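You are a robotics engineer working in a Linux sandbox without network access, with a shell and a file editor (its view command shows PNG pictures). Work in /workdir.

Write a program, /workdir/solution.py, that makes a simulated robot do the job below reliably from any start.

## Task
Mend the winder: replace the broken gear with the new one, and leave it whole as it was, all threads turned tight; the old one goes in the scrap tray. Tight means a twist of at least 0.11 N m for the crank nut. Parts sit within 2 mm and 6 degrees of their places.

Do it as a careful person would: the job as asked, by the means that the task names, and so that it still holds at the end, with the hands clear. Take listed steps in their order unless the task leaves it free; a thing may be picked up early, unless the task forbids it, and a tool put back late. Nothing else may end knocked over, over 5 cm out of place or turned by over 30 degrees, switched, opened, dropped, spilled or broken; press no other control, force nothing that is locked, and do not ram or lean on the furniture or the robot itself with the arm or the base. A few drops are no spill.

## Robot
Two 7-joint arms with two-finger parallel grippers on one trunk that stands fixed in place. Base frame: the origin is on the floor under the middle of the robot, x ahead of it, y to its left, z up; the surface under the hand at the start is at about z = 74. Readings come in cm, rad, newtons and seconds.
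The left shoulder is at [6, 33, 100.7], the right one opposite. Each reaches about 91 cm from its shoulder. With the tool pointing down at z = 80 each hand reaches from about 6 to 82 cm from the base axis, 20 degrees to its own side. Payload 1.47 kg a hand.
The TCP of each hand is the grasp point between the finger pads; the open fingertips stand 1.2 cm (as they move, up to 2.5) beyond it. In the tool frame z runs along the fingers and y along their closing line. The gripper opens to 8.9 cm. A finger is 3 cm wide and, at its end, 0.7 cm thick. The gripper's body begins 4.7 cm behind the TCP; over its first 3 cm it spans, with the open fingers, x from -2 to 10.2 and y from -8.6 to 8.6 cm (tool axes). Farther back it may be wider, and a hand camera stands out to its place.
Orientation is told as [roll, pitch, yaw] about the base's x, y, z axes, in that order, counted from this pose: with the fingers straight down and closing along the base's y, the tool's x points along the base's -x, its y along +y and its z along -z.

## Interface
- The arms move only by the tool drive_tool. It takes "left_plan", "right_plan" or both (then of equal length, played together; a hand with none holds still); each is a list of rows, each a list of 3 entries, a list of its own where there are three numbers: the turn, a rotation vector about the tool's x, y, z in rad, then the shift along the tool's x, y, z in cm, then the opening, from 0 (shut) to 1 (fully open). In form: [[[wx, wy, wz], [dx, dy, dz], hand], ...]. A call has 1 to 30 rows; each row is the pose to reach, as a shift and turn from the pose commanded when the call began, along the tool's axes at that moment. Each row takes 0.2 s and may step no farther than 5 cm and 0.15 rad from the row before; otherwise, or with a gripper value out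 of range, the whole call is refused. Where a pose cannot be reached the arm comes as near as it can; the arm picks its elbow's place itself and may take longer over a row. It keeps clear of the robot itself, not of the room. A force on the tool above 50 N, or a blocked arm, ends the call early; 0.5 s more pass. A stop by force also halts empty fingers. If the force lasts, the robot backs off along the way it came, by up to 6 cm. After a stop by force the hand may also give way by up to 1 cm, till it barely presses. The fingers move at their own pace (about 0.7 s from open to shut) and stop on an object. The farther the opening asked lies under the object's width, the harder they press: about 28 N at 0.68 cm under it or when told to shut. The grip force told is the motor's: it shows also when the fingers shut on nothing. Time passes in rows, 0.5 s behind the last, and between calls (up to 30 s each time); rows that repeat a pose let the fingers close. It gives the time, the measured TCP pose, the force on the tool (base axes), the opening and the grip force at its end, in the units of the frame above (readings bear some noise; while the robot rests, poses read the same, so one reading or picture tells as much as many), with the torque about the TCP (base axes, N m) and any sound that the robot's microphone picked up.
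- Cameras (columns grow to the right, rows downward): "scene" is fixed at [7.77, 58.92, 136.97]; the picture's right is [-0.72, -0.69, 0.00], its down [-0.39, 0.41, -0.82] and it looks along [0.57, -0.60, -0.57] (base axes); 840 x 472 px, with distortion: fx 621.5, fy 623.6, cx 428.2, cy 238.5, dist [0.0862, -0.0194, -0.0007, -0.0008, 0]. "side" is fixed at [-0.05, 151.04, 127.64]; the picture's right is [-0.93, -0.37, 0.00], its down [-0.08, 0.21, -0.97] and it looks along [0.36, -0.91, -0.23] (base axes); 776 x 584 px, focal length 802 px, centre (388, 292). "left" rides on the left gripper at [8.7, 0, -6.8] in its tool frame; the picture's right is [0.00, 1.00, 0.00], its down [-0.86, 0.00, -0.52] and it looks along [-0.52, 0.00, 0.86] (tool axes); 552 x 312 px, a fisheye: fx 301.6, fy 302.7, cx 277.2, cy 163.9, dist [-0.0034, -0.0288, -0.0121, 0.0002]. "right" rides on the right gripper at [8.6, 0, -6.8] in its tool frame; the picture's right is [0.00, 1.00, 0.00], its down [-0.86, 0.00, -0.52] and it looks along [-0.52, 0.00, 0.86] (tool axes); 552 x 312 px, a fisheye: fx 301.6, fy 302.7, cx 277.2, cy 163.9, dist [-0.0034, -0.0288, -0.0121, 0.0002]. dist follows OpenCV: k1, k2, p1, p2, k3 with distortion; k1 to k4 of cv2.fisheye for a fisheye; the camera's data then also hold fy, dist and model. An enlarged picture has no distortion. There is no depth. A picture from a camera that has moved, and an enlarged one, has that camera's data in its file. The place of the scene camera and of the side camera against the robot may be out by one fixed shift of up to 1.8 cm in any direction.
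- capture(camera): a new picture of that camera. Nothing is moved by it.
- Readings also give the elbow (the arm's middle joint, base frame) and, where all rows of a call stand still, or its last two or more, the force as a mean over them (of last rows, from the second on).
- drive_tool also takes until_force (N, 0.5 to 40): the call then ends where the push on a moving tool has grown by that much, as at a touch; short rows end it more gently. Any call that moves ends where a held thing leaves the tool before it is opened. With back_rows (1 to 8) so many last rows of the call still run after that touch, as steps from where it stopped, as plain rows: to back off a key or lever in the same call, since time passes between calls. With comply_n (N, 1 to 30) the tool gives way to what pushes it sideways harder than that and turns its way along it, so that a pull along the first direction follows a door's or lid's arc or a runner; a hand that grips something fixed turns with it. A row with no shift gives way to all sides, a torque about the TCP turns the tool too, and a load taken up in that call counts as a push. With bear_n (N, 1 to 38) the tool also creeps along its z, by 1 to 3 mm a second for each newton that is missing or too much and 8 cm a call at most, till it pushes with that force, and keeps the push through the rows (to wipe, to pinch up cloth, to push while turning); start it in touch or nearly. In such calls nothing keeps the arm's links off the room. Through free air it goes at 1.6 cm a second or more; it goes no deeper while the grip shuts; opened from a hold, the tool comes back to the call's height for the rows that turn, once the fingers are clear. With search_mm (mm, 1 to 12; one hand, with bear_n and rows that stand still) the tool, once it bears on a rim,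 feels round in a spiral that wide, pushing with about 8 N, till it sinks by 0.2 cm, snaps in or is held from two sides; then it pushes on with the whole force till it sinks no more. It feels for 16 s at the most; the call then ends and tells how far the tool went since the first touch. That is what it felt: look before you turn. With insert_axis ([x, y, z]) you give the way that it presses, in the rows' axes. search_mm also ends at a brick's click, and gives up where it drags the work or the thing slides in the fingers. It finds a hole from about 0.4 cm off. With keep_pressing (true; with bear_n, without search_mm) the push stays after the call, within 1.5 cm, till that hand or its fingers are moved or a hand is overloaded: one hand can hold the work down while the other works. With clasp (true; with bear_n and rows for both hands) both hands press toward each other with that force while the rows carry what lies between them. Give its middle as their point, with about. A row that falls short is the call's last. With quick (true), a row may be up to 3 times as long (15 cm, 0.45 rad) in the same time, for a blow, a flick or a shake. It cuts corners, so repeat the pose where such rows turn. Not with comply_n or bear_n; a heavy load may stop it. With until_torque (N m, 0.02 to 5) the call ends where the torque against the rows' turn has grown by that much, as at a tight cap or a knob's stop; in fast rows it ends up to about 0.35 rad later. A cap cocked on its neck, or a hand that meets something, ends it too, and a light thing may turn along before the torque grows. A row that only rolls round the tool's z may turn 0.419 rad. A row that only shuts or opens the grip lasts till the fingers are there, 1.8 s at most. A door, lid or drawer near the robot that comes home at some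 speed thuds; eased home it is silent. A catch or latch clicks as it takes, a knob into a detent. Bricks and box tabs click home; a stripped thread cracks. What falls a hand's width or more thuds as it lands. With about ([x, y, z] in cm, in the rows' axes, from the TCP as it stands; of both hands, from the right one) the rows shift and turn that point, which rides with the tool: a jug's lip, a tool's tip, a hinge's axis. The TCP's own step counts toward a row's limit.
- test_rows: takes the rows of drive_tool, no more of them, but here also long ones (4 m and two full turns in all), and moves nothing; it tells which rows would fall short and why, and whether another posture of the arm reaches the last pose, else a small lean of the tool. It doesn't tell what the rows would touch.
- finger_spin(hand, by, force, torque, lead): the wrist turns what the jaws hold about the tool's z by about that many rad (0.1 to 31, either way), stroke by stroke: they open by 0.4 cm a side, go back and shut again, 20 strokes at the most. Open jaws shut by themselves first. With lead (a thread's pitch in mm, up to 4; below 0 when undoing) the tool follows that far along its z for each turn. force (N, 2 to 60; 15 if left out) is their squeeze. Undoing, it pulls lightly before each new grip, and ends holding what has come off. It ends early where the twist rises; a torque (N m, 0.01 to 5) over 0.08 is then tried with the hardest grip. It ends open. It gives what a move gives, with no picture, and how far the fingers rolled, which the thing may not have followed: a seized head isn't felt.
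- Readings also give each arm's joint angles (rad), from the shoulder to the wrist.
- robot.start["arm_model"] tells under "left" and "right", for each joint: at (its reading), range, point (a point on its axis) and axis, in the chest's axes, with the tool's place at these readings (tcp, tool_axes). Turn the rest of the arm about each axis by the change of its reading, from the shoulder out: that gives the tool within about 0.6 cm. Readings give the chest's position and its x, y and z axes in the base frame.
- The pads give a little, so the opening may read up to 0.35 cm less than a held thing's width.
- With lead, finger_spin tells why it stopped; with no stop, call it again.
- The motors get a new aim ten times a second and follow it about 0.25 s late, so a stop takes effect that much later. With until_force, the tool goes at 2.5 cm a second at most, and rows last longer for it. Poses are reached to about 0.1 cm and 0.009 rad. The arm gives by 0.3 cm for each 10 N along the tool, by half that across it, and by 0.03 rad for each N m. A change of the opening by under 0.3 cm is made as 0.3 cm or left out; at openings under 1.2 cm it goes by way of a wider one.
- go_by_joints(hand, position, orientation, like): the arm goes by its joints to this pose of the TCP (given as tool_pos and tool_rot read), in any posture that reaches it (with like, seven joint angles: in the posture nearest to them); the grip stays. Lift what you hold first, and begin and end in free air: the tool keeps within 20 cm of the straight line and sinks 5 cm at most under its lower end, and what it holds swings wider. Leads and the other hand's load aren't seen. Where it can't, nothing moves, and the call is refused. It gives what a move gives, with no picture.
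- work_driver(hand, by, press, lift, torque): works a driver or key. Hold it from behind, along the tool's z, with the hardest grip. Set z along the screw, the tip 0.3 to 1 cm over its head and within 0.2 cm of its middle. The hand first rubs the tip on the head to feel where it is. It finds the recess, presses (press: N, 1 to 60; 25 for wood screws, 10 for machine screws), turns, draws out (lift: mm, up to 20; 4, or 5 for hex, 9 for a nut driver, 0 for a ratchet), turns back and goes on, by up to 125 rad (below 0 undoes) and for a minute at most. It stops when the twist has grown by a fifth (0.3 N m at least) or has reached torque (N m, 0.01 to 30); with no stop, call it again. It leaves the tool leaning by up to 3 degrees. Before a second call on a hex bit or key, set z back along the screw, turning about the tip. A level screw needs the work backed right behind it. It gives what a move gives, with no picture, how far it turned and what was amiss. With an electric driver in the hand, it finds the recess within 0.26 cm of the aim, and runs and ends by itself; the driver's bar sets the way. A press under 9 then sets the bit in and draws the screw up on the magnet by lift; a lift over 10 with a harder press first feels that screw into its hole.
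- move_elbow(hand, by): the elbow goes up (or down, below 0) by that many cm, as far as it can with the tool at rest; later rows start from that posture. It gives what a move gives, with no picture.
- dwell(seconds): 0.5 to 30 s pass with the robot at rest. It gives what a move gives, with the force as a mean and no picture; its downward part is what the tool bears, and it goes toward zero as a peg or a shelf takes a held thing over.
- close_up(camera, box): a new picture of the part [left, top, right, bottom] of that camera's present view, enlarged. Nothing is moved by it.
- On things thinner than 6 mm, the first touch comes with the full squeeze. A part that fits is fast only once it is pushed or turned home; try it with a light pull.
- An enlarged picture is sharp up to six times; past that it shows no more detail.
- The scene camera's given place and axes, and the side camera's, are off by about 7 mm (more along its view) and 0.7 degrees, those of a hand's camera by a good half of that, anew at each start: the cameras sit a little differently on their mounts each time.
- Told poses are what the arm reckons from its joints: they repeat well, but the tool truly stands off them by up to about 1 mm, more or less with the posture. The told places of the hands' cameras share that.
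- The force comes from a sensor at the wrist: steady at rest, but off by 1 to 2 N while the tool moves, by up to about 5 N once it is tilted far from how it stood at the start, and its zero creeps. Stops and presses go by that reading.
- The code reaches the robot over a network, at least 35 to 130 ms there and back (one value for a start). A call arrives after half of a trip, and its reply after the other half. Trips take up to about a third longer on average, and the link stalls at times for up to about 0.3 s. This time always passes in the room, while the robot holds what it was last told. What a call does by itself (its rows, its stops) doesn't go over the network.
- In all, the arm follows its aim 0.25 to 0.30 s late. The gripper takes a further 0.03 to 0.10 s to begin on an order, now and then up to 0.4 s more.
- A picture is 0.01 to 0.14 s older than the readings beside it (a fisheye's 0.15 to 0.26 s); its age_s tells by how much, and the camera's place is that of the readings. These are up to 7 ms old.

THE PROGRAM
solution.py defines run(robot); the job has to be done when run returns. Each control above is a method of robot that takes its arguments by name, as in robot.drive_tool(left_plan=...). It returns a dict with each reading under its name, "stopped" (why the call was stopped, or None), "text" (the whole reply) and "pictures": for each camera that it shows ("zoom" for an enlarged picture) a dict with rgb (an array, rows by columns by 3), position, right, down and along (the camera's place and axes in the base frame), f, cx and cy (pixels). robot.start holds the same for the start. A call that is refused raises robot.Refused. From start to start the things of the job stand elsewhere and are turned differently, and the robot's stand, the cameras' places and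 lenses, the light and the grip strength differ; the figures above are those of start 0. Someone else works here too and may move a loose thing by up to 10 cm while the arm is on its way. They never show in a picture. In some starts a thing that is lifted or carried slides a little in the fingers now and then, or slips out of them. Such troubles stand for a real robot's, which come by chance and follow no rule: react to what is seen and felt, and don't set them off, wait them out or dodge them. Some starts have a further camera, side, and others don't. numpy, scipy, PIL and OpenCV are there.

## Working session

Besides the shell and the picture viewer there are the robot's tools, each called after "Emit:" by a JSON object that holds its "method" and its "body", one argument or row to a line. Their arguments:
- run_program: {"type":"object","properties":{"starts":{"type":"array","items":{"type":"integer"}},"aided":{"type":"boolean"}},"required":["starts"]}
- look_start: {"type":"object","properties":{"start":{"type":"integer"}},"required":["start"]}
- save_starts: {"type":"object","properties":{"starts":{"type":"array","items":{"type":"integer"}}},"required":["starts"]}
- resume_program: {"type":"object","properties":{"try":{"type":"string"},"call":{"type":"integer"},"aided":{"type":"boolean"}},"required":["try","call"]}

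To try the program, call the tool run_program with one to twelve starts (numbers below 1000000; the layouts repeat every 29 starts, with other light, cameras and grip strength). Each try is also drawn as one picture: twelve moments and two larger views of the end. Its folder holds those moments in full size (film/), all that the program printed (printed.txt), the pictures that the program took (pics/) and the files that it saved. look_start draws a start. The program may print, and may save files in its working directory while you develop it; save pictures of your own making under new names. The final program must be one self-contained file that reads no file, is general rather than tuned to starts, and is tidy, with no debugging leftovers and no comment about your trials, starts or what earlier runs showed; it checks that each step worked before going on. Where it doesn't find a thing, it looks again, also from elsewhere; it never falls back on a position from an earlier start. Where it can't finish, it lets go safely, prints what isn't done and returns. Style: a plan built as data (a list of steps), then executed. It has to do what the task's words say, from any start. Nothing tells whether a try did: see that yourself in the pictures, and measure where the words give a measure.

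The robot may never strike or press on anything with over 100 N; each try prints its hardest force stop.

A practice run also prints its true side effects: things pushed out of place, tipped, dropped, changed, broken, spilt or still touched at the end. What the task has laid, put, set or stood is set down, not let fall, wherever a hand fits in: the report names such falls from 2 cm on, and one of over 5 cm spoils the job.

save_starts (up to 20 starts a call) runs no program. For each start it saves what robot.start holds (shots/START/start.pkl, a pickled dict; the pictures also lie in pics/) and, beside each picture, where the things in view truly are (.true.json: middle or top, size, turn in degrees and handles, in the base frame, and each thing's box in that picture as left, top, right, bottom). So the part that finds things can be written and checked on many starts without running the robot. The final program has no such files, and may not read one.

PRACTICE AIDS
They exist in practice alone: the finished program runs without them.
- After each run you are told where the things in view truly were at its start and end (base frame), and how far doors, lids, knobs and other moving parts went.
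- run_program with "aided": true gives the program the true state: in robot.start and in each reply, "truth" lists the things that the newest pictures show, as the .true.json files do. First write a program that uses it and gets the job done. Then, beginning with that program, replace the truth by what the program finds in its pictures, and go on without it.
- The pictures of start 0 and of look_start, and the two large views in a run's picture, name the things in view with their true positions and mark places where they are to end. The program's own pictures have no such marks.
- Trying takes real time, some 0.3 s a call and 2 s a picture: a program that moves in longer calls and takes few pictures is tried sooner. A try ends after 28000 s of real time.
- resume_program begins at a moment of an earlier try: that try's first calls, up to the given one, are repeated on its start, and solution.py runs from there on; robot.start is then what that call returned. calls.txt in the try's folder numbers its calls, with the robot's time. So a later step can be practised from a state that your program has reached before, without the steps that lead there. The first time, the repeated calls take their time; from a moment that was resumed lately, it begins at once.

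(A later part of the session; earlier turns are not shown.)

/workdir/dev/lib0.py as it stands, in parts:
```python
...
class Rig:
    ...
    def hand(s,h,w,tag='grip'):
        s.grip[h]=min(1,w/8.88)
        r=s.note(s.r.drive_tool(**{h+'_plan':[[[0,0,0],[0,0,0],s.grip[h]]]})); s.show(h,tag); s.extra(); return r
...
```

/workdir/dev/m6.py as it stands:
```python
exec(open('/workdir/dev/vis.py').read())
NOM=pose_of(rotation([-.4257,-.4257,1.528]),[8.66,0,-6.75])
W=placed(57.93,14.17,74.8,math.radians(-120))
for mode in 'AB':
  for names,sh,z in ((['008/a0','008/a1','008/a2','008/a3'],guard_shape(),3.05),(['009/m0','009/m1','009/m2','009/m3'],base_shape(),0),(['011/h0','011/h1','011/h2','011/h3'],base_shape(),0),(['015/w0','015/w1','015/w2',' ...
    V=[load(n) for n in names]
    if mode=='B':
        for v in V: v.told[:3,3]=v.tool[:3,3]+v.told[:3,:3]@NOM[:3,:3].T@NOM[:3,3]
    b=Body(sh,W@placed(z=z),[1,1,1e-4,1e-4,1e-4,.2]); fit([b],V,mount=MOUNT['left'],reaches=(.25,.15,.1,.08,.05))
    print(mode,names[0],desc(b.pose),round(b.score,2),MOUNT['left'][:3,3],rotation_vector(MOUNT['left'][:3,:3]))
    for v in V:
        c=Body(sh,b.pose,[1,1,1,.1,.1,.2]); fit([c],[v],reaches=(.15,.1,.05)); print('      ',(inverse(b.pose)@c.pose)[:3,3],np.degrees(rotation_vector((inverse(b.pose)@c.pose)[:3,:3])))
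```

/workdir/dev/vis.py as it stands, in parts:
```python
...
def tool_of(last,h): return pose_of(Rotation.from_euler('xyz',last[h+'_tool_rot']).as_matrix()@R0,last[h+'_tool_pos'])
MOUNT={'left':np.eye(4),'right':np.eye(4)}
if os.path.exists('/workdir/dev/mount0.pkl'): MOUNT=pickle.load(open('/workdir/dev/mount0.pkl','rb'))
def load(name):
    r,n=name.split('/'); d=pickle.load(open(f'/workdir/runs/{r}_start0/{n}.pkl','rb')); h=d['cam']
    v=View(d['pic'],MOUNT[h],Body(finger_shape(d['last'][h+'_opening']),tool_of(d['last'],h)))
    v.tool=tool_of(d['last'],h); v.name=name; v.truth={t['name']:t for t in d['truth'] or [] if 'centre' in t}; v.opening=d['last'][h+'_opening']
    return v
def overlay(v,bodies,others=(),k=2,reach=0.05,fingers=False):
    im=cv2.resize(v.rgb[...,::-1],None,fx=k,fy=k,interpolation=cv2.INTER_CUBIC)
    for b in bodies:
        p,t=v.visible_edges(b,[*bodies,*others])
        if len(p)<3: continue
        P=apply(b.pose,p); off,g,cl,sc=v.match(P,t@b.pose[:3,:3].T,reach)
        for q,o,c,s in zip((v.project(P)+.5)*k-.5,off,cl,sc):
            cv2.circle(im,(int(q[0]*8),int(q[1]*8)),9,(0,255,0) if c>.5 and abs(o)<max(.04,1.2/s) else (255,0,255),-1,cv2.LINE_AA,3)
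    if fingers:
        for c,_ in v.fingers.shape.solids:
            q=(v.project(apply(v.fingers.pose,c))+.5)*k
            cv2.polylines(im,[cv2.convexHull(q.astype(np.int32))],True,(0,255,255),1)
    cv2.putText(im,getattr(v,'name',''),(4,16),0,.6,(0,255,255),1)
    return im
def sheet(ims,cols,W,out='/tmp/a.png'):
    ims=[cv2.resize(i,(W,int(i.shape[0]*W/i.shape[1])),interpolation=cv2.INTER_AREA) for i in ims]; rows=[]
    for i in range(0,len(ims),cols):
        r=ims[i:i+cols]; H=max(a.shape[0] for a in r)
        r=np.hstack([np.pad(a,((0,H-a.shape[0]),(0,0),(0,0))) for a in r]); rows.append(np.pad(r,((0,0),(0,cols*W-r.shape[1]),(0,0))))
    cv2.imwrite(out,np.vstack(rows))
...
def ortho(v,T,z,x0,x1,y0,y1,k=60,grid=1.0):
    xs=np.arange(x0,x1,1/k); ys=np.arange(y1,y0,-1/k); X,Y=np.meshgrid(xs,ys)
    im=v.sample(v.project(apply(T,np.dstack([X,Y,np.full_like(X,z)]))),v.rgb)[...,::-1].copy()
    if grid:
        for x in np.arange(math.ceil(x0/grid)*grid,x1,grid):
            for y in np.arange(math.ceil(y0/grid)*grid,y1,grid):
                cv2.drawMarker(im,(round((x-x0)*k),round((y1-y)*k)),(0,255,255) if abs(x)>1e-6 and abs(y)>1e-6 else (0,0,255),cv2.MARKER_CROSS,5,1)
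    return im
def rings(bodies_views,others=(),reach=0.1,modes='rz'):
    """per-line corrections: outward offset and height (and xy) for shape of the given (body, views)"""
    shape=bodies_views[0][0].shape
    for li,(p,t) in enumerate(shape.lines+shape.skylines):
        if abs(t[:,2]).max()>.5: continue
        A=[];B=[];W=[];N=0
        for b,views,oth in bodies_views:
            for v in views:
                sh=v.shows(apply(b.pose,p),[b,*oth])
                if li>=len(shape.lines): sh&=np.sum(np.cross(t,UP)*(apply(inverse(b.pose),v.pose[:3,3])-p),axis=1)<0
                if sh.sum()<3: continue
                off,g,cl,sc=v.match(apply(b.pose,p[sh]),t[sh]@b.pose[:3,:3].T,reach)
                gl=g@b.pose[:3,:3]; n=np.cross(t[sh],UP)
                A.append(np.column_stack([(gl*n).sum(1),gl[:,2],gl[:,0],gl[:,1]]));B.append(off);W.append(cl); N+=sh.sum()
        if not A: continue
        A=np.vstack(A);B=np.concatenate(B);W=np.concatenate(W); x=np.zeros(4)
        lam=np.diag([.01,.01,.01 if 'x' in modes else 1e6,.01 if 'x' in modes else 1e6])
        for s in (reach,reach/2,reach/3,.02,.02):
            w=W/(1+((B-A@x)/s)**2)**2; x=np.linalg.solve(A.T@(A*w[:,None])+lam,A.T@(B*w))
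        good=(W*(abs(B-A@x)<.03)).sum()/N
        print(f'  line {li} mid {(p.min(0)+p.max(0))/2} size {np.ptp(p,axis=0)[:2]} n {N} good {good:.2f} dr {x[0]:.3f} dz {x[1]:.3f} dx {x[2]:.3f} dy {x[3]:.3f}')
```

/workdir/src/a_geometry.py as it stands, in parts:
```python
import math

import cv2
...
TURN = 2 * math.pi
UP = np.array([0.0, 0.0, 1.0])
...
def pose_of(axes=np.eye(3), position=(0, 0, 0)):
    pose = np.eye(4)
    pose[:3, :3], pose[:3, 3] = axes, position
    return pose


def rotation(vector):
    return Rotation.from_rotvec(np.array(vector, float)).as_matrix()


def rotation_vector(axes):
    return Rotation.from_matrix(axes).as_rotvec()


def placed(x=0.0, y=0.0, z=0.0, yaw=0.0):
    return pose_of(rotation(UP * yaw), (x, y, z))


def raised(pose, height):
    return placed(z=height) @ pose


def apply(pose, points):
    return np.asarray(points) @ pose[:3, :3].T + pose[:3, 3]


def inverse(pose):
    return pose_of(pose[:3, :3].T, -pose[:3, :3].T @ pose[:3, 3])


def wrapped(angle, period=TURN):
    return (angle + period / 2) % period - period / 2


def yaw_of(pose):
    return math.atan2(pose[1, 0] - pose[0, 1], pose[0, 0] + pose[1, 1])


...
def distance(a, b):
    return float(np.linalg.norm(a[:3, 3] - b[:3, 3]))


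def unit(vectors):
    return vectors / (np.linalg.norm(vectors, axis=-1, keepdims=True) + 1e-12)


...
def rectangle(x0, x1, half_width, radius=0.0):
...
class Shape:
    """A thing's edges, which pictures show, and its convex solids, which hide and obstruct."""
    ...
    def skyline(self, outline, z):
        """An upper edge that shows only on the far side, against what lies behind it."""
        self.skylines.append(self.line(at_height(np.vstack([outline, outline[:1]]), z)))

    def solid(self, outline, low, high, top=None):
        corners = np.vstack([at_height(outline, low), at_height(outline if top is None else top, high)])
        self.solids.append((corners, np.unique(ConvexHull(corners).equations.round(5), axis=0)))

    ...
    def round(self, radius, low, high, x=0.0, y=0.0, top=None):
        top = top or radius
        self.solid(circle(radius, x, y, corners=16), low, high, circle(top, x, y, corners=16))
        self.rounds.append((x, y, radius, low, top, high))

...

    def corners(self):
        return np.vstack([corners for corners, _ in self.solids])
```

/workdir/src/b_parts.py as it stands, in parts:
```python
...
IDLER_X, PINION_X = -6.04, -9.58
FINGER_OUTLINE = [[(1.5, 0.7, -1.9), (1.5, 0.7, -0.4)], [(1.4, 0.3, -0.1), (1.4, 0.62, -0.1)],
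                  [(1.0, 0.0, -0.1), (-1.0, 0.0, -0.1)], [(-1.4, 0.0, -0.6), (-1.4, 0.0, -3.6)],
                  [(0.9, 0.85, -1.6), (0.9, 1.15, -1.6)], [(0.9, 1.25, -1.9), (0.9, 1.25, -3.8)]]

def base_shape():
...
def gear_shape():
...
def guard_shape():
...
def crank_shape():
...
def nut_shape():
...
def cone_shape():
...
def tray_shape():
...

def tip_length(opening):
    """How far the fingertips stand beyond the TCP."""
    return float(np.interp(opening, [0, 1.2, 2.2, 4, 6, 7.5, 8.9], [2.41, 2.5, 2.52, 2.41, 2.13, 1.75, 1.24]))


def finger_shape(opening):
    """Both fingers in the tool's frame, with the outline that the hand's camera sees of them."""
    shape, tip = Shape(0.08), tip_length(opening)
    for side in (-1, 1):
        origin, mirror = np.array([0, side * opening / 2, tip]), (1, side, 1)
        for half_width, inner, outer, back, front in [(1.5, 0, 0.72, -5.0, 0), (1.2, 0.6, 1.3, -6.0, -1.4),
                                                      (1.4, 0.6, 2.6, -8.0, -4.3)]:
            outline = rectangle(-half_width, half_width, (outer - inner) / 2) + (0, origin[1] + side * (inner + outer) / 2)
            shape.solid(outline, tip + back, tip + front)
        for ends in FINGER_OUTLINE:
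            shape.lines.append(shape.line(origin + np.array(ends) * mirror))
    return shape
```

```bash
cd /workdir && python - <<'E'
s=open('src/b_parts.py').read()
s=s.replace("[(0.9, 0.85, -1.6), (0.9, 1.15, -1.6)], [(0.9, 1.25, -1.9), (0.9, 1.25, -3.8)]]","[(1.1, 0.85, -1.5), (1.1, 1.15, -1.5)], [(1.1, 1.27, -1.9), (1.1, 1.27, -3.6)]]")
s=s.replace("(1.5, 0.7, -1.9), (1.5, 0.7, -0.4)","(1.5, 0.69, -1.5), (1.5, 0.69, -0.4)").replace("(1.4, 0.3, -0.1), (1.4, 0.62, -0.1)","(1.4, 0.3, -0.08), (1.4, 0.62, -0.08)").replace("(-1.4, 0.0, -0.6), (-1.4, 0.0, -3.6)","(-1.45, 0.0, -0.6), (-1.45, 0.0, -3.6)")
s=s.replace("(1.4, 0.6, 2.6, -8.0, -4.3)","(1.4, 0.6, 2.2, -8.0, -3.9)")
s=s.replace('''def tip_length''','''def board_shape():
    shape = Shape(0.8)
    shape.solid(rectangle(-33, 33, 12), 0, 0.8)
    shape.rim(rectangle(-33, 33, 12), 0)
    shape.skyline(rectangle(-33, 33, 12), 0.8)
    return shape


def tip_length''')
open('src/b_parts.py','w').write(s)
E
cat > src/c_vision.py <<'E'


# ------------------------------------------------------------------ pictures, fitting and searching

class Body:
    """A shape at a pose. Its riders move with it. Sigma tells how far a fit may move it along and
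    about the given axes; score is the share of its visible edges that the last fit found."""

    def __init__(self, shape, pose=np.eye(4), sigma=None, axes=np.eye(3), riders=()):
        self.shape, self.pose = shape, pose.copy()
        self.sigma, self.axes = sigma, axes
        self.riders = list(riders)
        self.score = self.seen = 0.0

    def members(self):
        return [self, *self.riders]

    def move_to(self, pose):
        change = pose @ inverse(self.pose)
        for member in self.members():
            member.pose = change @ member.pose

    def trial(self, pose, sigma=None, axes=np.eye(3)):
        """A copy of it at another pose."""
        copy = Body(self.shape, self.pose, sigma, axes, [Body(rider.shape, rider.pose) for rider in self.riders])
        copy.move_to(pose)
        return copy

    def hides(self, points, eye, margin=-0.02):
        hidden = np.zeros(len(points), bool)
        for member in self.members():
            into = inverse(member.pose)
            hidden[~hidden] = member.shape.hides(apply(into, points[~hidden]), apply(into, eye), margin)
        return hidden

    def edges(self, eye):
        """The edge points that it does not hide from eye itself, and their tangents."""
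        points, tangents = [], []
        for member in self.members():
            own_points, own_tangents = member.shape.edges(apply(inverse(member.pose), eye))
            points.append(apply(member.pose, own_points))
            tangents.append(own_tangents @ member.pose[:3, :3].T)
        points, tangents = np.vstack(points), np.vstack(tangents)
        shown = ~self.hides(points, eye)
        return points[shown], tangents[shown]


class View:
    """One picture of a hand's camera. The mount is the camera's true place within its told one."""

    def __init__(self, picture, told, mount, fingers):
        self.rgb = np.asarray(picture["rgb"])
        self.tones = cv2.GaussianBlur(np.sqrt(self.rgb.astype(np.float32) / 255 + 0.02), (0, 0), 0.8)
        self.grain = max(float(np.median(np.linalg.norm(np.diff(self.tones, axis=1), axis=2))), 0.0012)
        self.focal = np.array([picture["f"], picture.get("fy", picture["f"])])
        self.centre = np.array([picture["cx"], picture["cy"]]) - 0.5
        self.fisheye = picture["dist"] if picture.get("model") == "fisheye" else None
        self.told, self.mount, self.fingers = told, mount, fingers
        covered = np.zeros(self.rgb.shape[:2], np.uint8)
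        for corners, _ in fingers.shape.solids:
            cv2.fillConvexPoly(covered, cv2.convexHull(self.project(apply(fingers.pose, corners)).astype(np.int32)), 1)
        self.open = cv2.erode(1 - covered, np.ones((7, 7)), borderValue=0).astype(np.float32)

    @property
    def pose(self):
        return self.told @ self.mount

    @property
    def eye(self):
        return self.pose[:3, 3]

    def project(self, points):
        local = apply(inverse(self.pose), points)
        if self.fisheye is None:
            plane = np.clip(local[..., :2] / np.maximum(local[..., 2:], 1e-3), -8, 8)
        else:
            radius = np.linalg.norm(local[..., :2], axis=-1, keepdims=True) + 1e-9
            angle = np.minimum(np.arctan2(radius, local[..., 2:]), 1.35)
            bend = 1 + sum(k * angle ** (2 * i + 2) for i, k in enumerate(self.fisheye))
            plane = local[..., :2] / radius * angle * bend
        return plane * self.focal + self.centre

    def sample(self, image, pixels):
        return cv2.remap(image, pixels.astype(np.float32), None, cv2.INTER_LINEAR, borderMode=cv2.BORDER_REPLICATE)

    def shows(self, points, others=()):
        pixels = self.project(points)
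        shown = np.all((pixels > 4) & (pixels < np.array(self.rgb.shape[1::-1]) - 5), axis=1)
        for body, margin in [(self.fingers, 0.06)] + [(body, 0.0) for body in others]:
            shown[shown] = ~body.hides(points[shown], self.eye, margin)
        return shown

    def from_above(self, grid, z, cell):
        """The picture laid onto the level plane z, and which of the grid's cells it covers."""
        pixels = self.project(np.dstack([grid, np.full(grid.shape[:2], z)]))
        shrink = cell * self.focal[0] / max(self.eye[2] - z, 5.0)
        tones = cv2.GaussianBlur(self.tones, (0, 0), max(0.3 * shrink, 0.3))
        return self.sample(tones, pixels), self.sample(self.open, pixels) > 0.99

    def match(self, points, tangents, reach):
        """For each edge point: the offset (cm) to the picture's best edge within reach across it, the
        way that offset runs in space, how clear that edge is, and the pixels to a cm."""
        pixels = self.project(points)
        jacobian = np.stack([self.project(points + 0.01 * axis) - pixels for axis in np.eye(3)], axis=2) / 0.01
        along = unit(np.einsum("nij,nj->ni", jacobian, tangents))
        across = along[:, ::-1] * (1, -1)
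        gradient = np.einsum("ni,nij->nj", across, jacobian)
        scale = np.linalg.norm(gradient, axis=1) + 1e-6
        span = int(min(reach * np.median(scale), 30)) + 4
        steps = np.arange(-span, span + 1)
        line = pixels[:, None] + steps[None, :, None] * across[:, None]
        side = along[:, None] * np.clip(scale * 0.04, 1, 2.5)[:, None, None]
        before, middle, after = (self.sample(self.tones, line + k * side) for k in (-1, 0, 1))
        profile = (before + middle + after) / 3
        strength = np.linalg.norm(profile[:, 2:] - profile[:, :-2], axis=2) / 2
        skew = np.linalg.norm(after - before, axis=2)[:, 2:-2] / (2 * np.linalg.norm(side, axis=2) + 1e-6)
        low, peak, high = strength[:, :-2], strength[:, 1:-1], strength[:, 2:]
        offsets = steps[2:-2] + np.clip((high - low) / (2 * np.maximum(2 * peak - low - high, 1e-9)), -0.5, 0.5)
        clear = peak ** 2 / (peak ** 2 + (2.5 * self.grain) ** 2 + 4 * skew ** 2) * (peak >= low) * (peak > high)
        width = np.maximum(reach * scale, 1.5)[:, None]
        merit = clear * (peak / (peak.max(axis=1, keepdims=True) + 1e-9)) ** 0.3 * np.exp(-2 * (offsets / width) ** 2)
        best = (np.arange(len(points)), merit.argmax(axis=1))
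        return offsets[best] / scale, gradient / scale[:, None], clear[best], scale


def fit(bodies, views, others=(), reaches=(0.35, 0.2, 0.12, 0.07, 0.05), mount=None):
    """Moves the bodies till their edges lie on those in the pictures. A camera's mount, if given,
    is moved too, with the fingers in the pictures as a landmark."""
    priors = [body.pose.copy() for body in bodies]
    size = 6 * len(bodies) + 6
    for reach in reaches:
        edges = []
        for view in views:
            for i, body in enumerate(bodies):
                points, tangents = body.edges(view.eye)
                shown = view.shows(points, [other for other in [*bodies, *others] if other is not body])
                edges.append((view, body, i, apply(inverse(body.pose), points[shown]), tangents[shown] @ body.pose[:3, :3]))
            if view.mount is mount:
                edges.append((view, view.fingers, -1, *view.fingers.shape.edges(UP)))
        for _ in range(3):
            normal, pull = np.zeros((size, size)), np.zeros(size)
            tally = np.zeros((len(bodies) + 1, 2))
            for view, body, i, points, tangents in edges:
                if len(points) < 3:
                    continue
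                points = apply(body.pose, points)
                offset, gradient, clear, scale = view.match(points, tangents @ body.pose[:3, :3].T, reach)
                width = np.maximum(reach, 1.5 / scale)
                weight = clear * np.maximum(1 - (offset / width) ** 2, 0) ** 2 / width ** 2
                rows = np.zeros((len(points), size))
                if i >= 0:
                    rows[:, 6 * i:6 * i + 6] = np.hstack([gradient, np.cross(points - body.pose[:3, 3], gradient)])
                if view.mount is mount:
                    axes = view.pose[:3, :3]
                    rows[:, -6:] = -np.hstack([gradient @ axes, np.cross(points - view.eye, gradient) @ axes])
                normal += rows.T @ (rows * weight[:, None])
                pull += rows.T @ (offset * weight)
                tally[i] += (clear * (np.abs(offset) < np.maximum(0.04, 1.2 / scale))).sum(), len(points)
            for i, (body, prior) in enumerate(zip(bodies, priors)):
                axes = np.kron(np.eye(2), body.axes)
                stiffness = axes @ np.diag(np.array(body.sigma, float) ** -2) @ axes.T
                gone = np.concatenate([body.pose[:3, 3] - prior[:3, 3],
                                       rotation_vector(body.pose[:3, :3] @ prior[:3, :3].T)])
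                normal[6 * i:6 * i + 6, 6 * i:6 * i + 6] += stiffness
                pull[6 * i:6 * i + 6] -= stiffness @ gone
            stiffness = np.array([0.2] * 3 + [0.004] * 3) ** -2
            normal[-6:, -6:] += np.diag(stiffness)
            if mount is not None:
                pull[-6:] -= stiffness * np.concatenate([mount[:3, 3], rotation_vector(mount[:3, :3])])
            step = np.linalg.solve(normal, pull).reshape(-1, 6)
            for body, change, (hits, count) in zip(bodies, step, tally):
                body.move_to(pose_of(rotation(change[3:]) @ body.pose[:3, :3], body.pose[:3, 3] + change[:3]))
                body.score, body.seen = hits / max(count, 1), count
            if mount is not None:
                mount[:] = mount @ pose_of(rotation(step[-1, 3:]), step[-1, :3])
    return tally[-1, 0] / max(tally[-1, 1], 1)


def edge_directions(view, grid, z, cell):
    """The doubled direction of the edges in a picture laid onto the plane z, as a complex field."""
    tones, covered = view.from_above(grid, z, cell)
    slope = cv2.Sobel(tones, cv2.CV_32F, 1, 0) + 1j * cv2.Sobel(tones, cv2.CV_32F, 0, 1)
    doubled = -np.sum(slope ** 2, axis=2)
    real, imaginary, energy = (cv2.GaussianBlur(layer * covered, (0, 0), 0.9)
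                               for layer in (doubled.real, doubled.imag, np.sum(np.abs(slope) ** 2, axis=2)))
    return (real + 1j * imaginary) / (energy + (16 * view.grain) ** 2)


def search(body, views, span, period=TURN, count=4):
    """The poses at which the body's edges best match the pictures, when it is shifted level by up to
    span and turned about the vertical within period; each with its merit, the best first."""
    corners = np.vstack([apply(member.pose, member.shape.corners()) for member in body.members()])
    middle = (corners.min(axis=0) + corners.max(axis=0)) / 2
    radius = np.linalg.norm((corners - middle)[:, :2], axis=1).max()
    cell = float(np.clip(radius / 28, 0.11, 0.7))
    size = fft.next_fast_len(int(2 * (span + radius + 1) / cell))
    ticks = (np.arange(size) - size // 2) * cell
    grid = np.dstack(np.meshgrid(ticks + middle[0], ticks + middle[1]))
    yaws = np.arange(0, period, 1.6 * cell / radius) if period else [0.0]
    turns = [placed(*middle) @ placed(yaw=yaw) @ placed(*-middle) for yaw in yaws]
    fields, merits = {}, []
    for turn in turns:
        turned, spectrum, votes = body.trial(turn @ body.pose), 0, 0
        for view in views:
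            points, tangents = turned.edges(view.eye)
            levels = np.round((points[:, 2] - middle[2]) / 2)
            heights = middle[2] + 2 * levels
            here, ahead = (view.eye + (p - view.eye) * ((heights - view.eye[2]) / (p[:, 2] - view.eye[2]))[:, None]
                           for p in (points, points + 0.01 * tangents))
            direction = np.exp(2j * np.arctan2((ahead - here)[:, 1], (ahead - here)[:, 0]))
            column, row = np.round((here - middle)[:, :2] / cell).astype(int).T % size
            for level in np.unique(levels):
                if (view, level) not in fields:
                    fields[view, level] = fft.fft2(edge_directions(view, grid, middle[2] + 2 * level, cell))
                template, chosen = np.zeros((size, size), np.complex64), levels == level
                template[row[chosen], column[chosen]] = direction[chosen]
                spectrum = spectrum + fields[view, level] * np.conj(fft.fft2(template))
                votes += np.count_nonzero(template)
        merits.append(fft.ifft2(spectrum).real / votes)
    merits = np.array(merits) * (np.abs(grid - middle[:2]).max(axis=2) <= span)
    found = []
    for _ in range(count):
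        k, row, column = np.unravel_index(merits.argmax(), merits.shape)
        found.append((float(merits[k, row, column]), placed(ticks[column], ticks[row]) @ turns[k] @ body.pose))
        alike = np.abs(wrapped(np.array(yaws) - yaws[k], period or TURN)) < 0.15
        merits[np.ix_(alike, np.abs(ticks - ticks[row]) < 5 * cell, np.abs(ticks - ticks[column]) < 5 * cell)] = 0
    return found
E
python - <<'E'
s=open('/workdir/dev/vis.py').read()
s=s.replace("""    v=View(d['pic'],MOUNT[h],Body(finger_shape(d['last'][h+'_opening']),tool_of(d['last'],h)))
""","""    v=View(d['pic'],tool_of(d['last'],h)@NOM,MOUNT[h],Body(finger_shape(d['last'][h+'_opening']),tool_of(d['last'],h)))
""")
s=s.replace("def load(name):","""NOM=pose_of(rotation([-.4257,-.4257,1.528]),[8.66,0,-6.75])
def start_views(i):
    s=pickle.load(open(f'/workdir/shots/{i}/start.pkl','rb')); V=[]; T={}
    for h in ('left','right'):
        p=s['pictures'][h]; told=pose_of(Rotation.from_matrix(np.column_stack([p['right'],p['down'],p['along']])).as_matrix(),p['position'])
        v=View(p,told,np.eye(4),Body(finger_shape(s[h+'_opening']),tool_of(s,h))); v.name=f'{i}{h}'; V.append(v)
    for f in glob.glob(f'/workdir/shots/{i}/pics/*.true.json'):
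        T.update({t['name']:t for t in json.load(open(f))['things'] if 'centre' in t})
    return V,T
def load(name):""")
s=s.replace("""        p,t=v.visible_edges(b,[*bodies,*others])
        if len(p)<3: continue
        P=apply(b.pose,p); off,g,cl,sc=v.match(P,t@b.pose[:3,:3].T,reach)""","""        P,t=b.edges(v.eye); sh=v.shows(P,[o for o in [*bodies,*others] if o is not b]); P,t=P[sh],t[sh]
        if len(P)<3: continue
        off,g,cl,sc=v.match(P,t,reach)""")
s=s.replace("sh=v.shows(apply(b.pose,p),[b,*oth])","sh=v.shows(apply(b.pose,p),oth)&~b.hides(apply(b.pose,p),v.eye)")
s=s.replace("v.sample(v.project(apply(T,np.dstack([X,Y,np.full_like(X,z)]))),v.rgb)","v.sample(v.rgb,v.project(apply(T,np.dstack([X,Y,np.full_like(X,z)]))))")
s+='''
def winder(W):
    return Body(base_shape(),W,riders=[Body(guard_shape(),W@placed(z=3.05)),Body(crank_shape(),W@placed(z=3.8)),Body(nut_shape(),W@placed(z=5.35)),Body(cone_shape(),W@placed(PINION_X,0,3.78))])
'''
open('/workdir/dev/vis.py','w').write(s)
E
cat > dev/d1.py <<'E'
exec(open('/workdir/dev/vis.py').read())
import time
for i in range(int(sys.argv[1]),int(sys.argv[2])):
    V,T=start_views(i); out=f'{i:2d}'
    t0=time.time()
    f=search(Body(board_shape(),placed(62,8,74)),V,25,TURN/2,2); t=T['winder parts board']; B=f[0][1]
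    out+=f" board {f[0][0]:.2f}/{f[1][0]:.2f} e{np.linalg.norm(B[:2,3]-t['centre'][:2]):.1f} {math.degrees(wrapped(yaw_of(B)-math.radians(t['yaw']),math.pi)):.0f} {time.time()-t0:.1f}s"
    for nm,tn,body,per in (('winder','crank nut',winder(placed(*B[:2,3],74.8)),TURN),('gear','new gear',Body(gear_shape(),placed(*B[:2,3],74.8)),TURN/4),('tray','scrap tray',Body(tray_shape(),placed(*B[:2,3],74.8)),TURN/2)):
        t0=time.time(); out+=' | '+nm; t=T[tn]
        for v in V:
            f=search(body,[v],33,per,3); e=[np.linalg.norm(p[:2,3]-t['centre'][:2]) for m,p in f]
            bad=[m for (m,p),x in zip(f,e) if x>1.5]; good=[m for (m,p),x in zip(f,e) if x<=1.5]
            out+=f" {max(good+[0]):.2f}/{max(bad+[0]):.2f}"
        out+=f' {time.time()-t0:.1f}s'
    print(out,flush=True)
E
python dev/d1.py 0 4
```

```text
 0 board 0.77/0.63 e0.6 -0 0.2s | winder 0.55/0.45 0.64/0.49 2.5s | gear 0.00/0.20 0.00/0.22 0.7s | tray 0.85/0.00 0.91/0.79 0.2s
 1 board 0.62/0.47 e0.5 -0 0.1s | winder 0.56/0.48 0.57/0.45 2.5s | gear 0.00/0.16 0.00/0.17 0.6s | tray 0.84/0.71 0.90/0.79 0.2s
 2 board 0.70/0.56 e0.5 -1 0.1s | winder 0.61/0.46 0.00/0.66 2.4s | gear 0.00/0.20 0.00/0.19 0.6s | tray 0.69/0.69 0.90/0.89 0.2s
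 3 board 0.82/0.61 e0.7 -0 0.1s | winder 0.61/0.00 0.60/0.00 2.4s | gear 0.00/0.17 0.00/0.20 0.6s | tray 0.85/0.00 0.87/0.86 0.3s
```

```bash
cd /workdir && cat > dev/d2.py <<'E'
exec(open('/workdir/dev/vis.py').read())
ims=[]
for i in (0,1,2,3):
    V,T=start_views(i); B=search(Body(board_shape(),placed(62,8,74)),V,25,TURN/2,2)[0][1]
    v=V[1]; body=Body(tray_shape(),placed(*B[:2,3],74.8)); w=winder(placed(*B[:2,3],74.8))
    ims.append(overlay(v,[body.trial(p) for m,p in search(body,[v],33,TURN/2,3)]+[w.trial(search(w,[v],33,TURN,1)[0][1])]))
sheet(ims,2,1000)
E
python dev/d2.py
```

```text
(no output)
```

View /tmp/a.png

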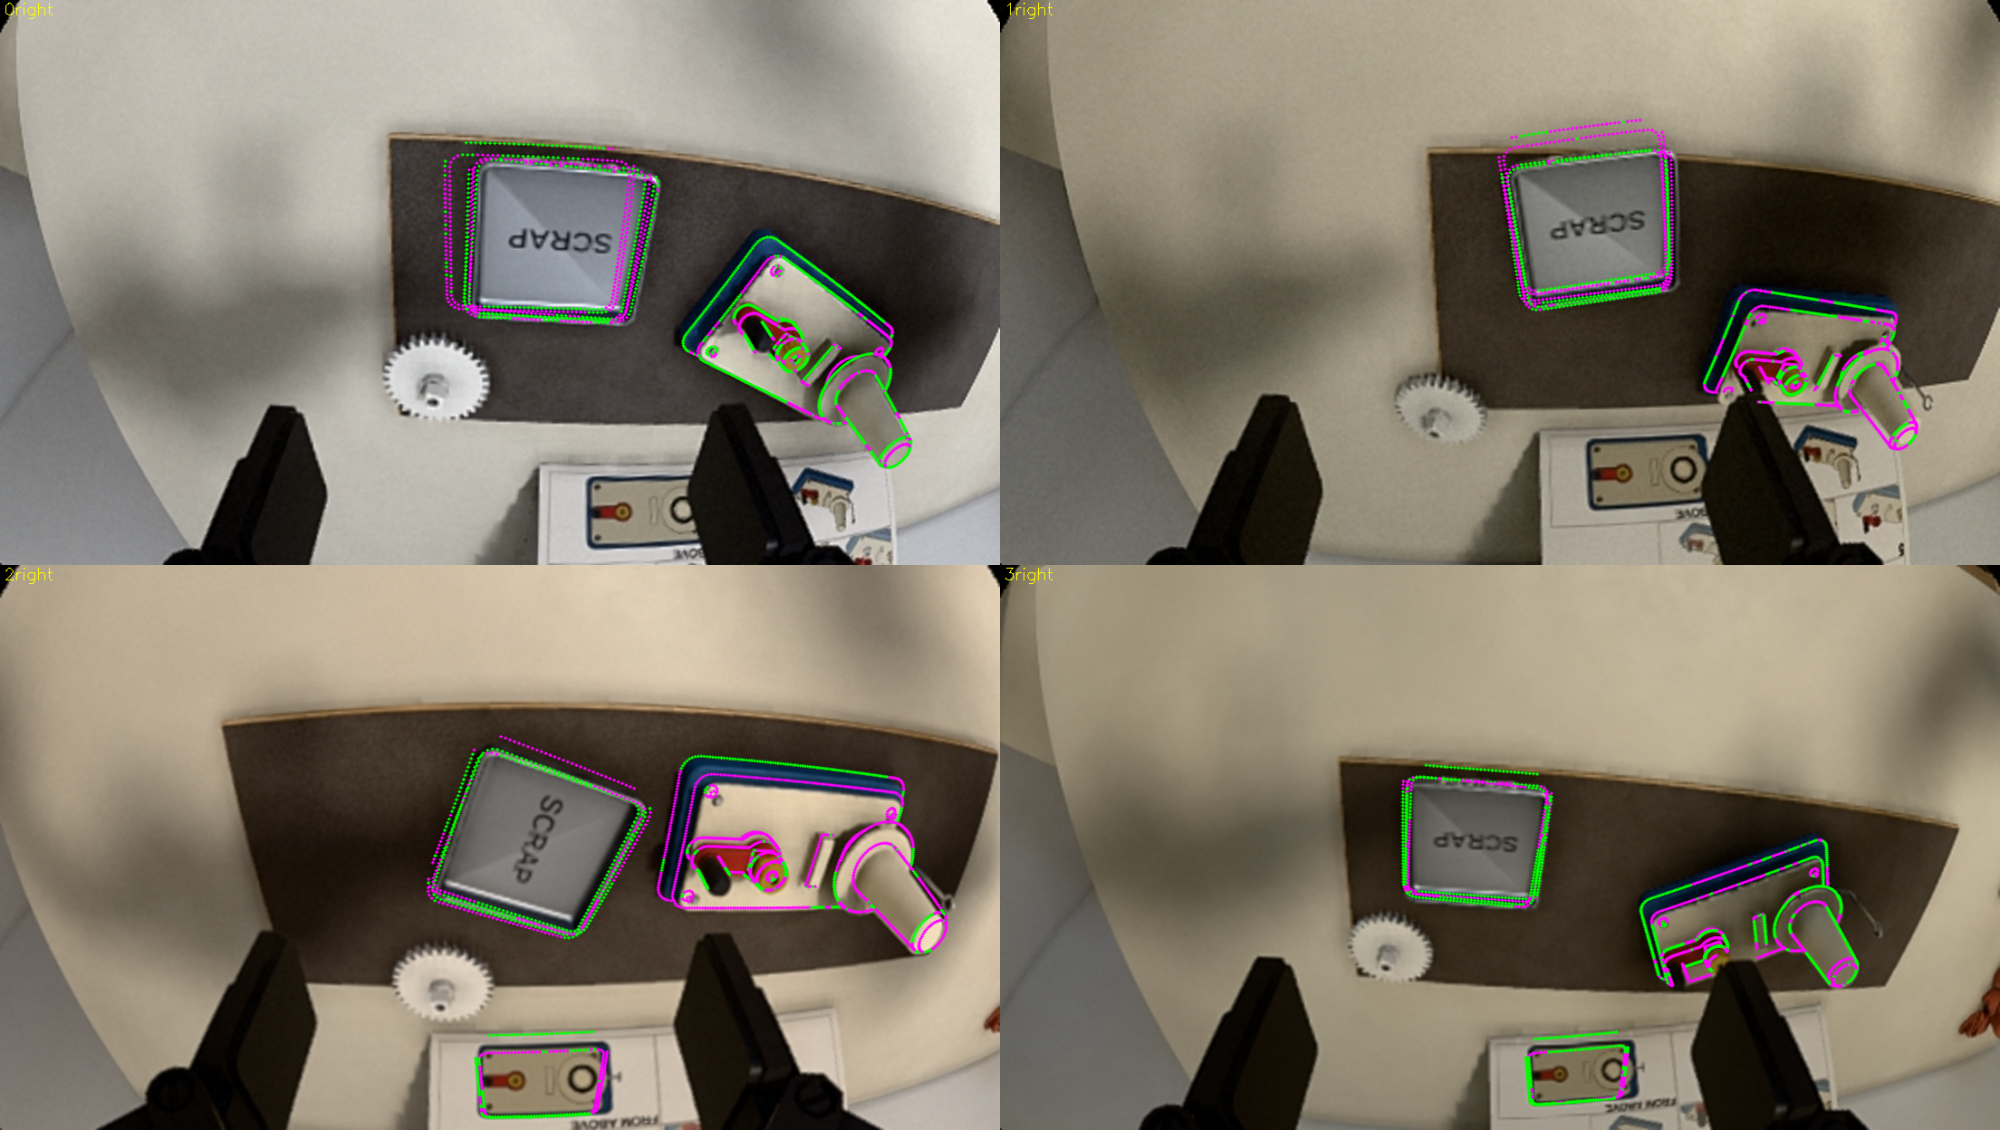

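```bash
cd /workdir && python - <<'E'
s=open('src/c_vision.py').read()
s=s.replace('def search(body, views, span, period=TURN, count=4):','def search(body, views, span, period=TURN, count=4, allowed=None):')
s=s.replace("""    found = []
    for _ in range(count):""","""    if allowed:
        merits *= allowed(grid)
    found = []
    for _ in range(count):""")
s=s.replace("""    corners = np.vstack([apply(member.pose, member.shape.corners()) for member in body.members()])
    middle = (corners.min(axis=0) + corners.max(axis=0)) / 2
    radius = np.linalg.norm((corners - middle)[:, :2], axis=1).max()
""","""    middle = body.middle()
    radius = np.linalg.norm((body.corners() - middle)[:, :2], axis=1).max()
""")
s=s.replace("""    def move_to(self, pose):""","""    def corners(self):
        return np.vstack([apply(member.pose, corners) for member in self.members() for corners, _ in member.shape.solids])

    def middle(self):
        corners = self.corners()
        return (corners.min(axis=0) + corners.max(axis=0)) / 2

    def move_to(self, pose):""")
open('src/c_vision.py','w').write(s)
s=open('src/a_geometry.py').read()
a=s.index("    def corners(self):")
s=s[:a]+'''    @functools.cached_property
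    def cloud(self):
        """Points spread over the solids, to test them against obstacles."""
        points = []
        for corners, planes in self.solids:
            ticks = [np.linspace(a, b, 1 + math.ceil((b - a) / 1.2)) for a, b in zip(corners.min(0), corners.max(0))]
            lattice = np.stack(np.meshgrid(*ticks), axis=-1).reshape(-1, 3)
            points += [corners, lattice[np.all(lattice @ planes[:, :3].T + planes[:, 3] < 1e-3, axis=1)]]
        return np.vstack(points)
'''
s=s.replace("import math\n","import functools\nimport math\n")
open('src/a_geometry.py','w').write(s)
s=open('src/b_parts.py').read()
s=s.replace("def finger_shape(opening):","@functools.lru_cache\ndef finger_shape(opening):")
s+='''

def palm_shape():
    """The gripper's body, the wrist and the camera, in the tool's frame."""
    shape = Shape(1.0)
    shape.solid(rectangle(-2.2, 2.2, 8.6), -7.7, -4.7)
    shape.solid(rectangle(-4.5, 4.5, 8.6), -12.0, -7.7)
    shape.solid(rectangle(-5.0, 5.0, 5.0), -28.0, -12.0)
    shape.solid(rectangle(6.0, 11.5, 2.5), -11.0, -4.7)
    return shape
'''
open('src/b_parts.py','w').write(s)
E
cat > src/d_hand.py <<'E'


# ------------------------------------------------------------------ the hands

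DOWN = pose_of(np.diag([-1.0, 1.0, -1.0]))
WIDEST = 8.88
PALM = palm_shape()


class Trouble(Exception):
    """Something went wrong that a new look and another attempt may mend."""


def yaw_and_lean(tool):
    upright = tool @ DOWN
    yaw = yaw_of(upright)
    return yaw, rotation_vector(rotation(-UP * yaw) @ upright[:3, :3])


def backed(tool, length):
    return tool @ placed(z=-length)


def between(start, end, step, turn_step=0.12):
    """Poses from just after start to end, in even steps."""
    turn = rotation_vector(start[:3, :3].T @ end[:3, :3])
    count = max(1, math.ceil(distance(start, end) / step), math.ceil(np.linalg.norm(turn) / turn_step))
    return [pose_of(start[:3, :3] @ rotation(turn * share), start[:3, 3] + (end - start)[:3, 3] * share)
            for share in np.arange(1, count + 1) / count]


class Hand:
    """One arm: its readings, the pose last commanded (aim), its camera, and what it holds."""

    def __init__(self, robot, name):
        self.robot, self.name, self.readings = robot, name, robot.start
        self.aim, self.width = self.pose, WIDEST
        self.held, self.grasp, self.held_width = None, None, 0.0
        arm, picture = robot.start["arm_model"][name], robot.start["pictures"][name]
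        self.shoulder = np.array(robot.start["chest position"]) + arm["point"][0]
        self.wrist_sign = -np.sign(np.dot(arm["axis"][6], np.array(arm["tool_axes"])[:, 2]))
        axes = Rotation.from_matrix(np.column_stack([picture["right"], picture["down"], picture["along"]]))
        self.camera = inverse(self.pose) @ pose_of(axes.as_matrix(), picture["position"])
        self.mount = np.eye(4)
        self.first_view = self.view_of(picture)

    @property
    def pose(self):
        axes = Rotation.from_euler("xyz", self.readings[self.name + "_tool_rot"]).as_matrix()
        return pose_of(axes, self.readings[self.name + "_tool_pos"]) @ DOWN

    @property
    def opening(self):
        return self.readings[self.name + "_opening"]

    @property
    def force(self):
        return np.array(self.readings[self.name + "_ft_force"])

    def azimuth(self, tool):
        x, y, _ = apply(tool, (0, 0, -27)) - self.shoulder
        return math.atan2(y, x)

    def wrist(self, tool):
        """How far the last joint stands from its lower stop at that pose; a full turn brings the upper."""
        return (yaw_and_lean(tool)[0] - self.azimuth(tool)) % TURN

    def yaw_to(self, tool):
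        """The turn about the vertical that brings the tool there without crossing the last joint's stop."""
        told = math.pi + self.wrist_sign * self.readings[self.name + "_joint angles"][6]
        now = told + wrapped(self.wrist(self.aim) - told)
        return self.wrist(tool) - now + self.azimuth(tool) - self.azimuth(self.aim)

    def reaches(self, tool):
        flange = apply(tool, (0, 0, -26.9)) - self.shoulder
        along = flange @ tool[:3, 2]
        stretch = math.hypot(along, math.sqrt(flange @ flange - along ** 2) - 7.6)
        return 26 < stretch < 63 and 0.5 < self.wrist(tool) < TURN - 0.5

    def hull(self, opening=None):
        """Points of the hand and of what it holds, in the tool's frame."""
        clouds = [PALM.cloud, finger_shape(self.opening if opening is None else opening).cloud]
        return np.vstack(clouds + ([apply(self.grasp, self.held.shape.cloud)] if self.held else []))

    def note(self, reply):
        self.readings = reply
        if self.held:
            self.held.move_to(self.pose @ self.grasp)
            if self.opening < self.held_width - 0.45 or "left the tool" in (reply["stopped"] or ""):
                part, self.held, self.aim = self.held, None, self.pose
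                part.fallen = True
                raise Trouble(f"the {part.name} slipped out of the {self.name} hand")

    def drive(self, poses, **options):
        """Plays up to 30 poses; False if a touch ended it early."""
        start, into = self.aim, inverse(self.aim)
        rows = [[rotation_vector((into @ pose)[:3, :3]).tolist(), (into @ pose)[:3, 3].tolist(), self.width / WIDEST]
                for pose in poses]
        reply = self.robot.drive_tool(**{self.name + "_plan": rows}, **options)
        self.note(reply)
        end, pose = poses[-1], self.pose
        if reply["stopped"] and "row's line" in reply["stopped"]:
            way = unit((end - start)[:3, 3])
            line = min([start, *poses], key=lambda row: distance(row, pose))
            self.aim = pose_of(line[:3, :3], line[:3, 3] + way * (way @ (pose - line)[:3, 3]))
        elif reply["stopped"] or "out of reach" in reply["text"] or distance(pose, end) > 1:
            self.aim = pose
            raise Trouble(f"the {self.name} arm did not get there: {reply['stopped'] or 'out of reach'}")
        elif np.linalg.norm(self.force) < 1.8:
            self.aim = pose_of(rotation(0.3 * rotation_vector(pose[:3, :3] @ end[:3, :3].T)) @ end[:3, :3],
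                               0.7 * end[:3, 3] + 0.3 * pose[:3, 3])
        else:
            self.aim = end
        return not reply["stopped"]

    def follow(self, poses, **options):
        while poses:
            turned = np.cumsum([np.linalg.norm(rotation_vector(a[:3, :3].T @ b[:3, :3]))
                                for a, b in zip([self.aim, *poses], poses[:30])])
            count = int(np.sum(turned < 2.6))
            if not self.drive(poses[:count], **options):
                return False
            poses = poses[count:]
        return True

    def glide(self, goal, step=1.5, **options):
        return self.follow(between(self.aim, goal, step), **options)

    def open_to(self, width):
        if abs(width - self.width) > 0.01 or abs(width - self.opening) > 0.3:
            self.width = width
            self.drive([self.aim])

    def let_go(self, width):
        self.held = None
        self.open_to(width)

    def spin(self, **options):
        reply = self.robot.finger_spin(hand=self.name, **options)
        self.note(reply)
        self.aim, self.width = self.pose, self.opening
        return reply["stopped"] or ""

    def view_of(self, picture):
        return View(picture, self.pose @ self.camera, self.mount, Body(finger_shape(self.opening), self.pose))

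    def picture(self, points=None):
        """A new picture, enlarged on the given points."""
        if points is None:
            reply = self.robot.capture(camera=self.name)
        else:
            lens = self.first_view
            pixels = lens.project(apply(lens.told @ inverse(self.pose @ self.camera), points))
            limits = np.array(lens.rgb.shape[1::-1])
            low, high = np.clip(pixels.min(axis=0) - 12, 0, limits), np.clip(pixels.max(axis=0) + 12, 0, limits)
            size = np.minimum(np.clip((high - low).max(), 120, 420), limits)
            corner = np.clip((low + high - size) / 2, 0, limits - size)
            reply = self.robot.close_up(camera=self.name, box=[int(v) for v in (*corner, *(corner + size))])
        self.note(reply)
        return self.view_of(reply["pictures"][self.name if points is None else "zoom"])


# ------------------------------------------------------------------ the room

class Terrain:
    """The height of everything known on the table; behind the board it rises, as the leaflet does."""

    CELL = 0.4
    GRID = np.dstack(np.meshgrid(np.arange(0, 120, CELL), np.arange(-90, 90, CELL)))

    def __init__(self, board, bodies):
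        behind = (self.GRID - board.pose[:2, 3]) @ board.pose[:2, 1] - 16.5
        ramp = board.pose[2, 3] + np.clip(1.9 * behind, 0, 30)
        tops = np.zeros(ramp.shape, np.float32)
        solids = [apply(body.pose, corners) for body in [board, *bodies] for corners, _ in body.shape.solids]
        for corners in sorted(solids, key=lambda corners: corners[:, 2].max()):
            cv2.fillConvexPoly(tops, cv2.convexHull(self.cells(corners)), float(corners[:, 2].max()))
        self.heights = {0: np.maximum(tops, ramp).astype(np.float32)}

    def cells(self, points):
        cells = np.round((points[..., :2] - self.GRID[0, 0]) / self.CELL)
        return np.clip(cells, 0, np.array(self.GRID.shape[1::-1]) - 1).astype(np.int32)

    def height(self, points, margin=0.0):
        """The greatest height within margin of each point."""
        reach = round(margin / self.CELL)
        if reach not in self.heights:
            disc = cv2.getStructuringElement(cv2.MORPH_ELLIPSE, (2 * reach + 1, 2 * reach + 1))
            self.heights[reach] = cv2.dilate(self.heights[0], disc)
        cells = self.cells(np.asarray(points))
        return self.heights[reach][cells[..., 1], cells[..., 0]]

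    def clearance(self, points, margin=1.2):
        return float(np.min(points[:, 2] - self.height(points, margin)))

    def above(self, tool, hull, gap=0.9, least=0.0):
        """The tool's pose raised till the hull clears everything by gap."""
        return raised(tool, max(least, gap - self.clearance(apply(tool, hull))))

    def route(self, hand, goal):
        """Poses from the hand's aim to goal that pass over everything, and no higher than they must."""
        start, hull, step = hand.aim, hand.hull(), 2.2 if hand.held else 3.5
        (yaw, lean), (_, goal_lean), turn = yaw_and_lean(start), yaw_and_lean(goal), hand.yaw_to(goal)
        count = math.ceil(max(1, distance(start, goal) / step, (abs(turn) + np.linalg.norm(goal_lean - lean)) / 0.12))
        line = [pose_of(rotation(UP * (yaw + turn * share)) @ rotation(lean + (goal_lean - lean) * share),
                        start[:3, 3] + (goal - start)[:3, 3] * share) @ DOWN for share in np.linspace(0, 1, count + 1)]
        needed = [self.above(pose, hull, gap=0.8)[2, 3] for pose in line]
        poses = [start]
        for i, pose in enumerate(line):
            height = min(max(needed[:i + 2]), max(needed[max(i - 1, 0):]))
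            if i or height > start[2, 3] + 0.1:
                poses += between(poses[-1], raised(pose, height - pose[2, 3]), step + 0.3, 0.125)
        return poses[1:] + between(poses[-1], goal, step)
E
```

```text
(no output)
```

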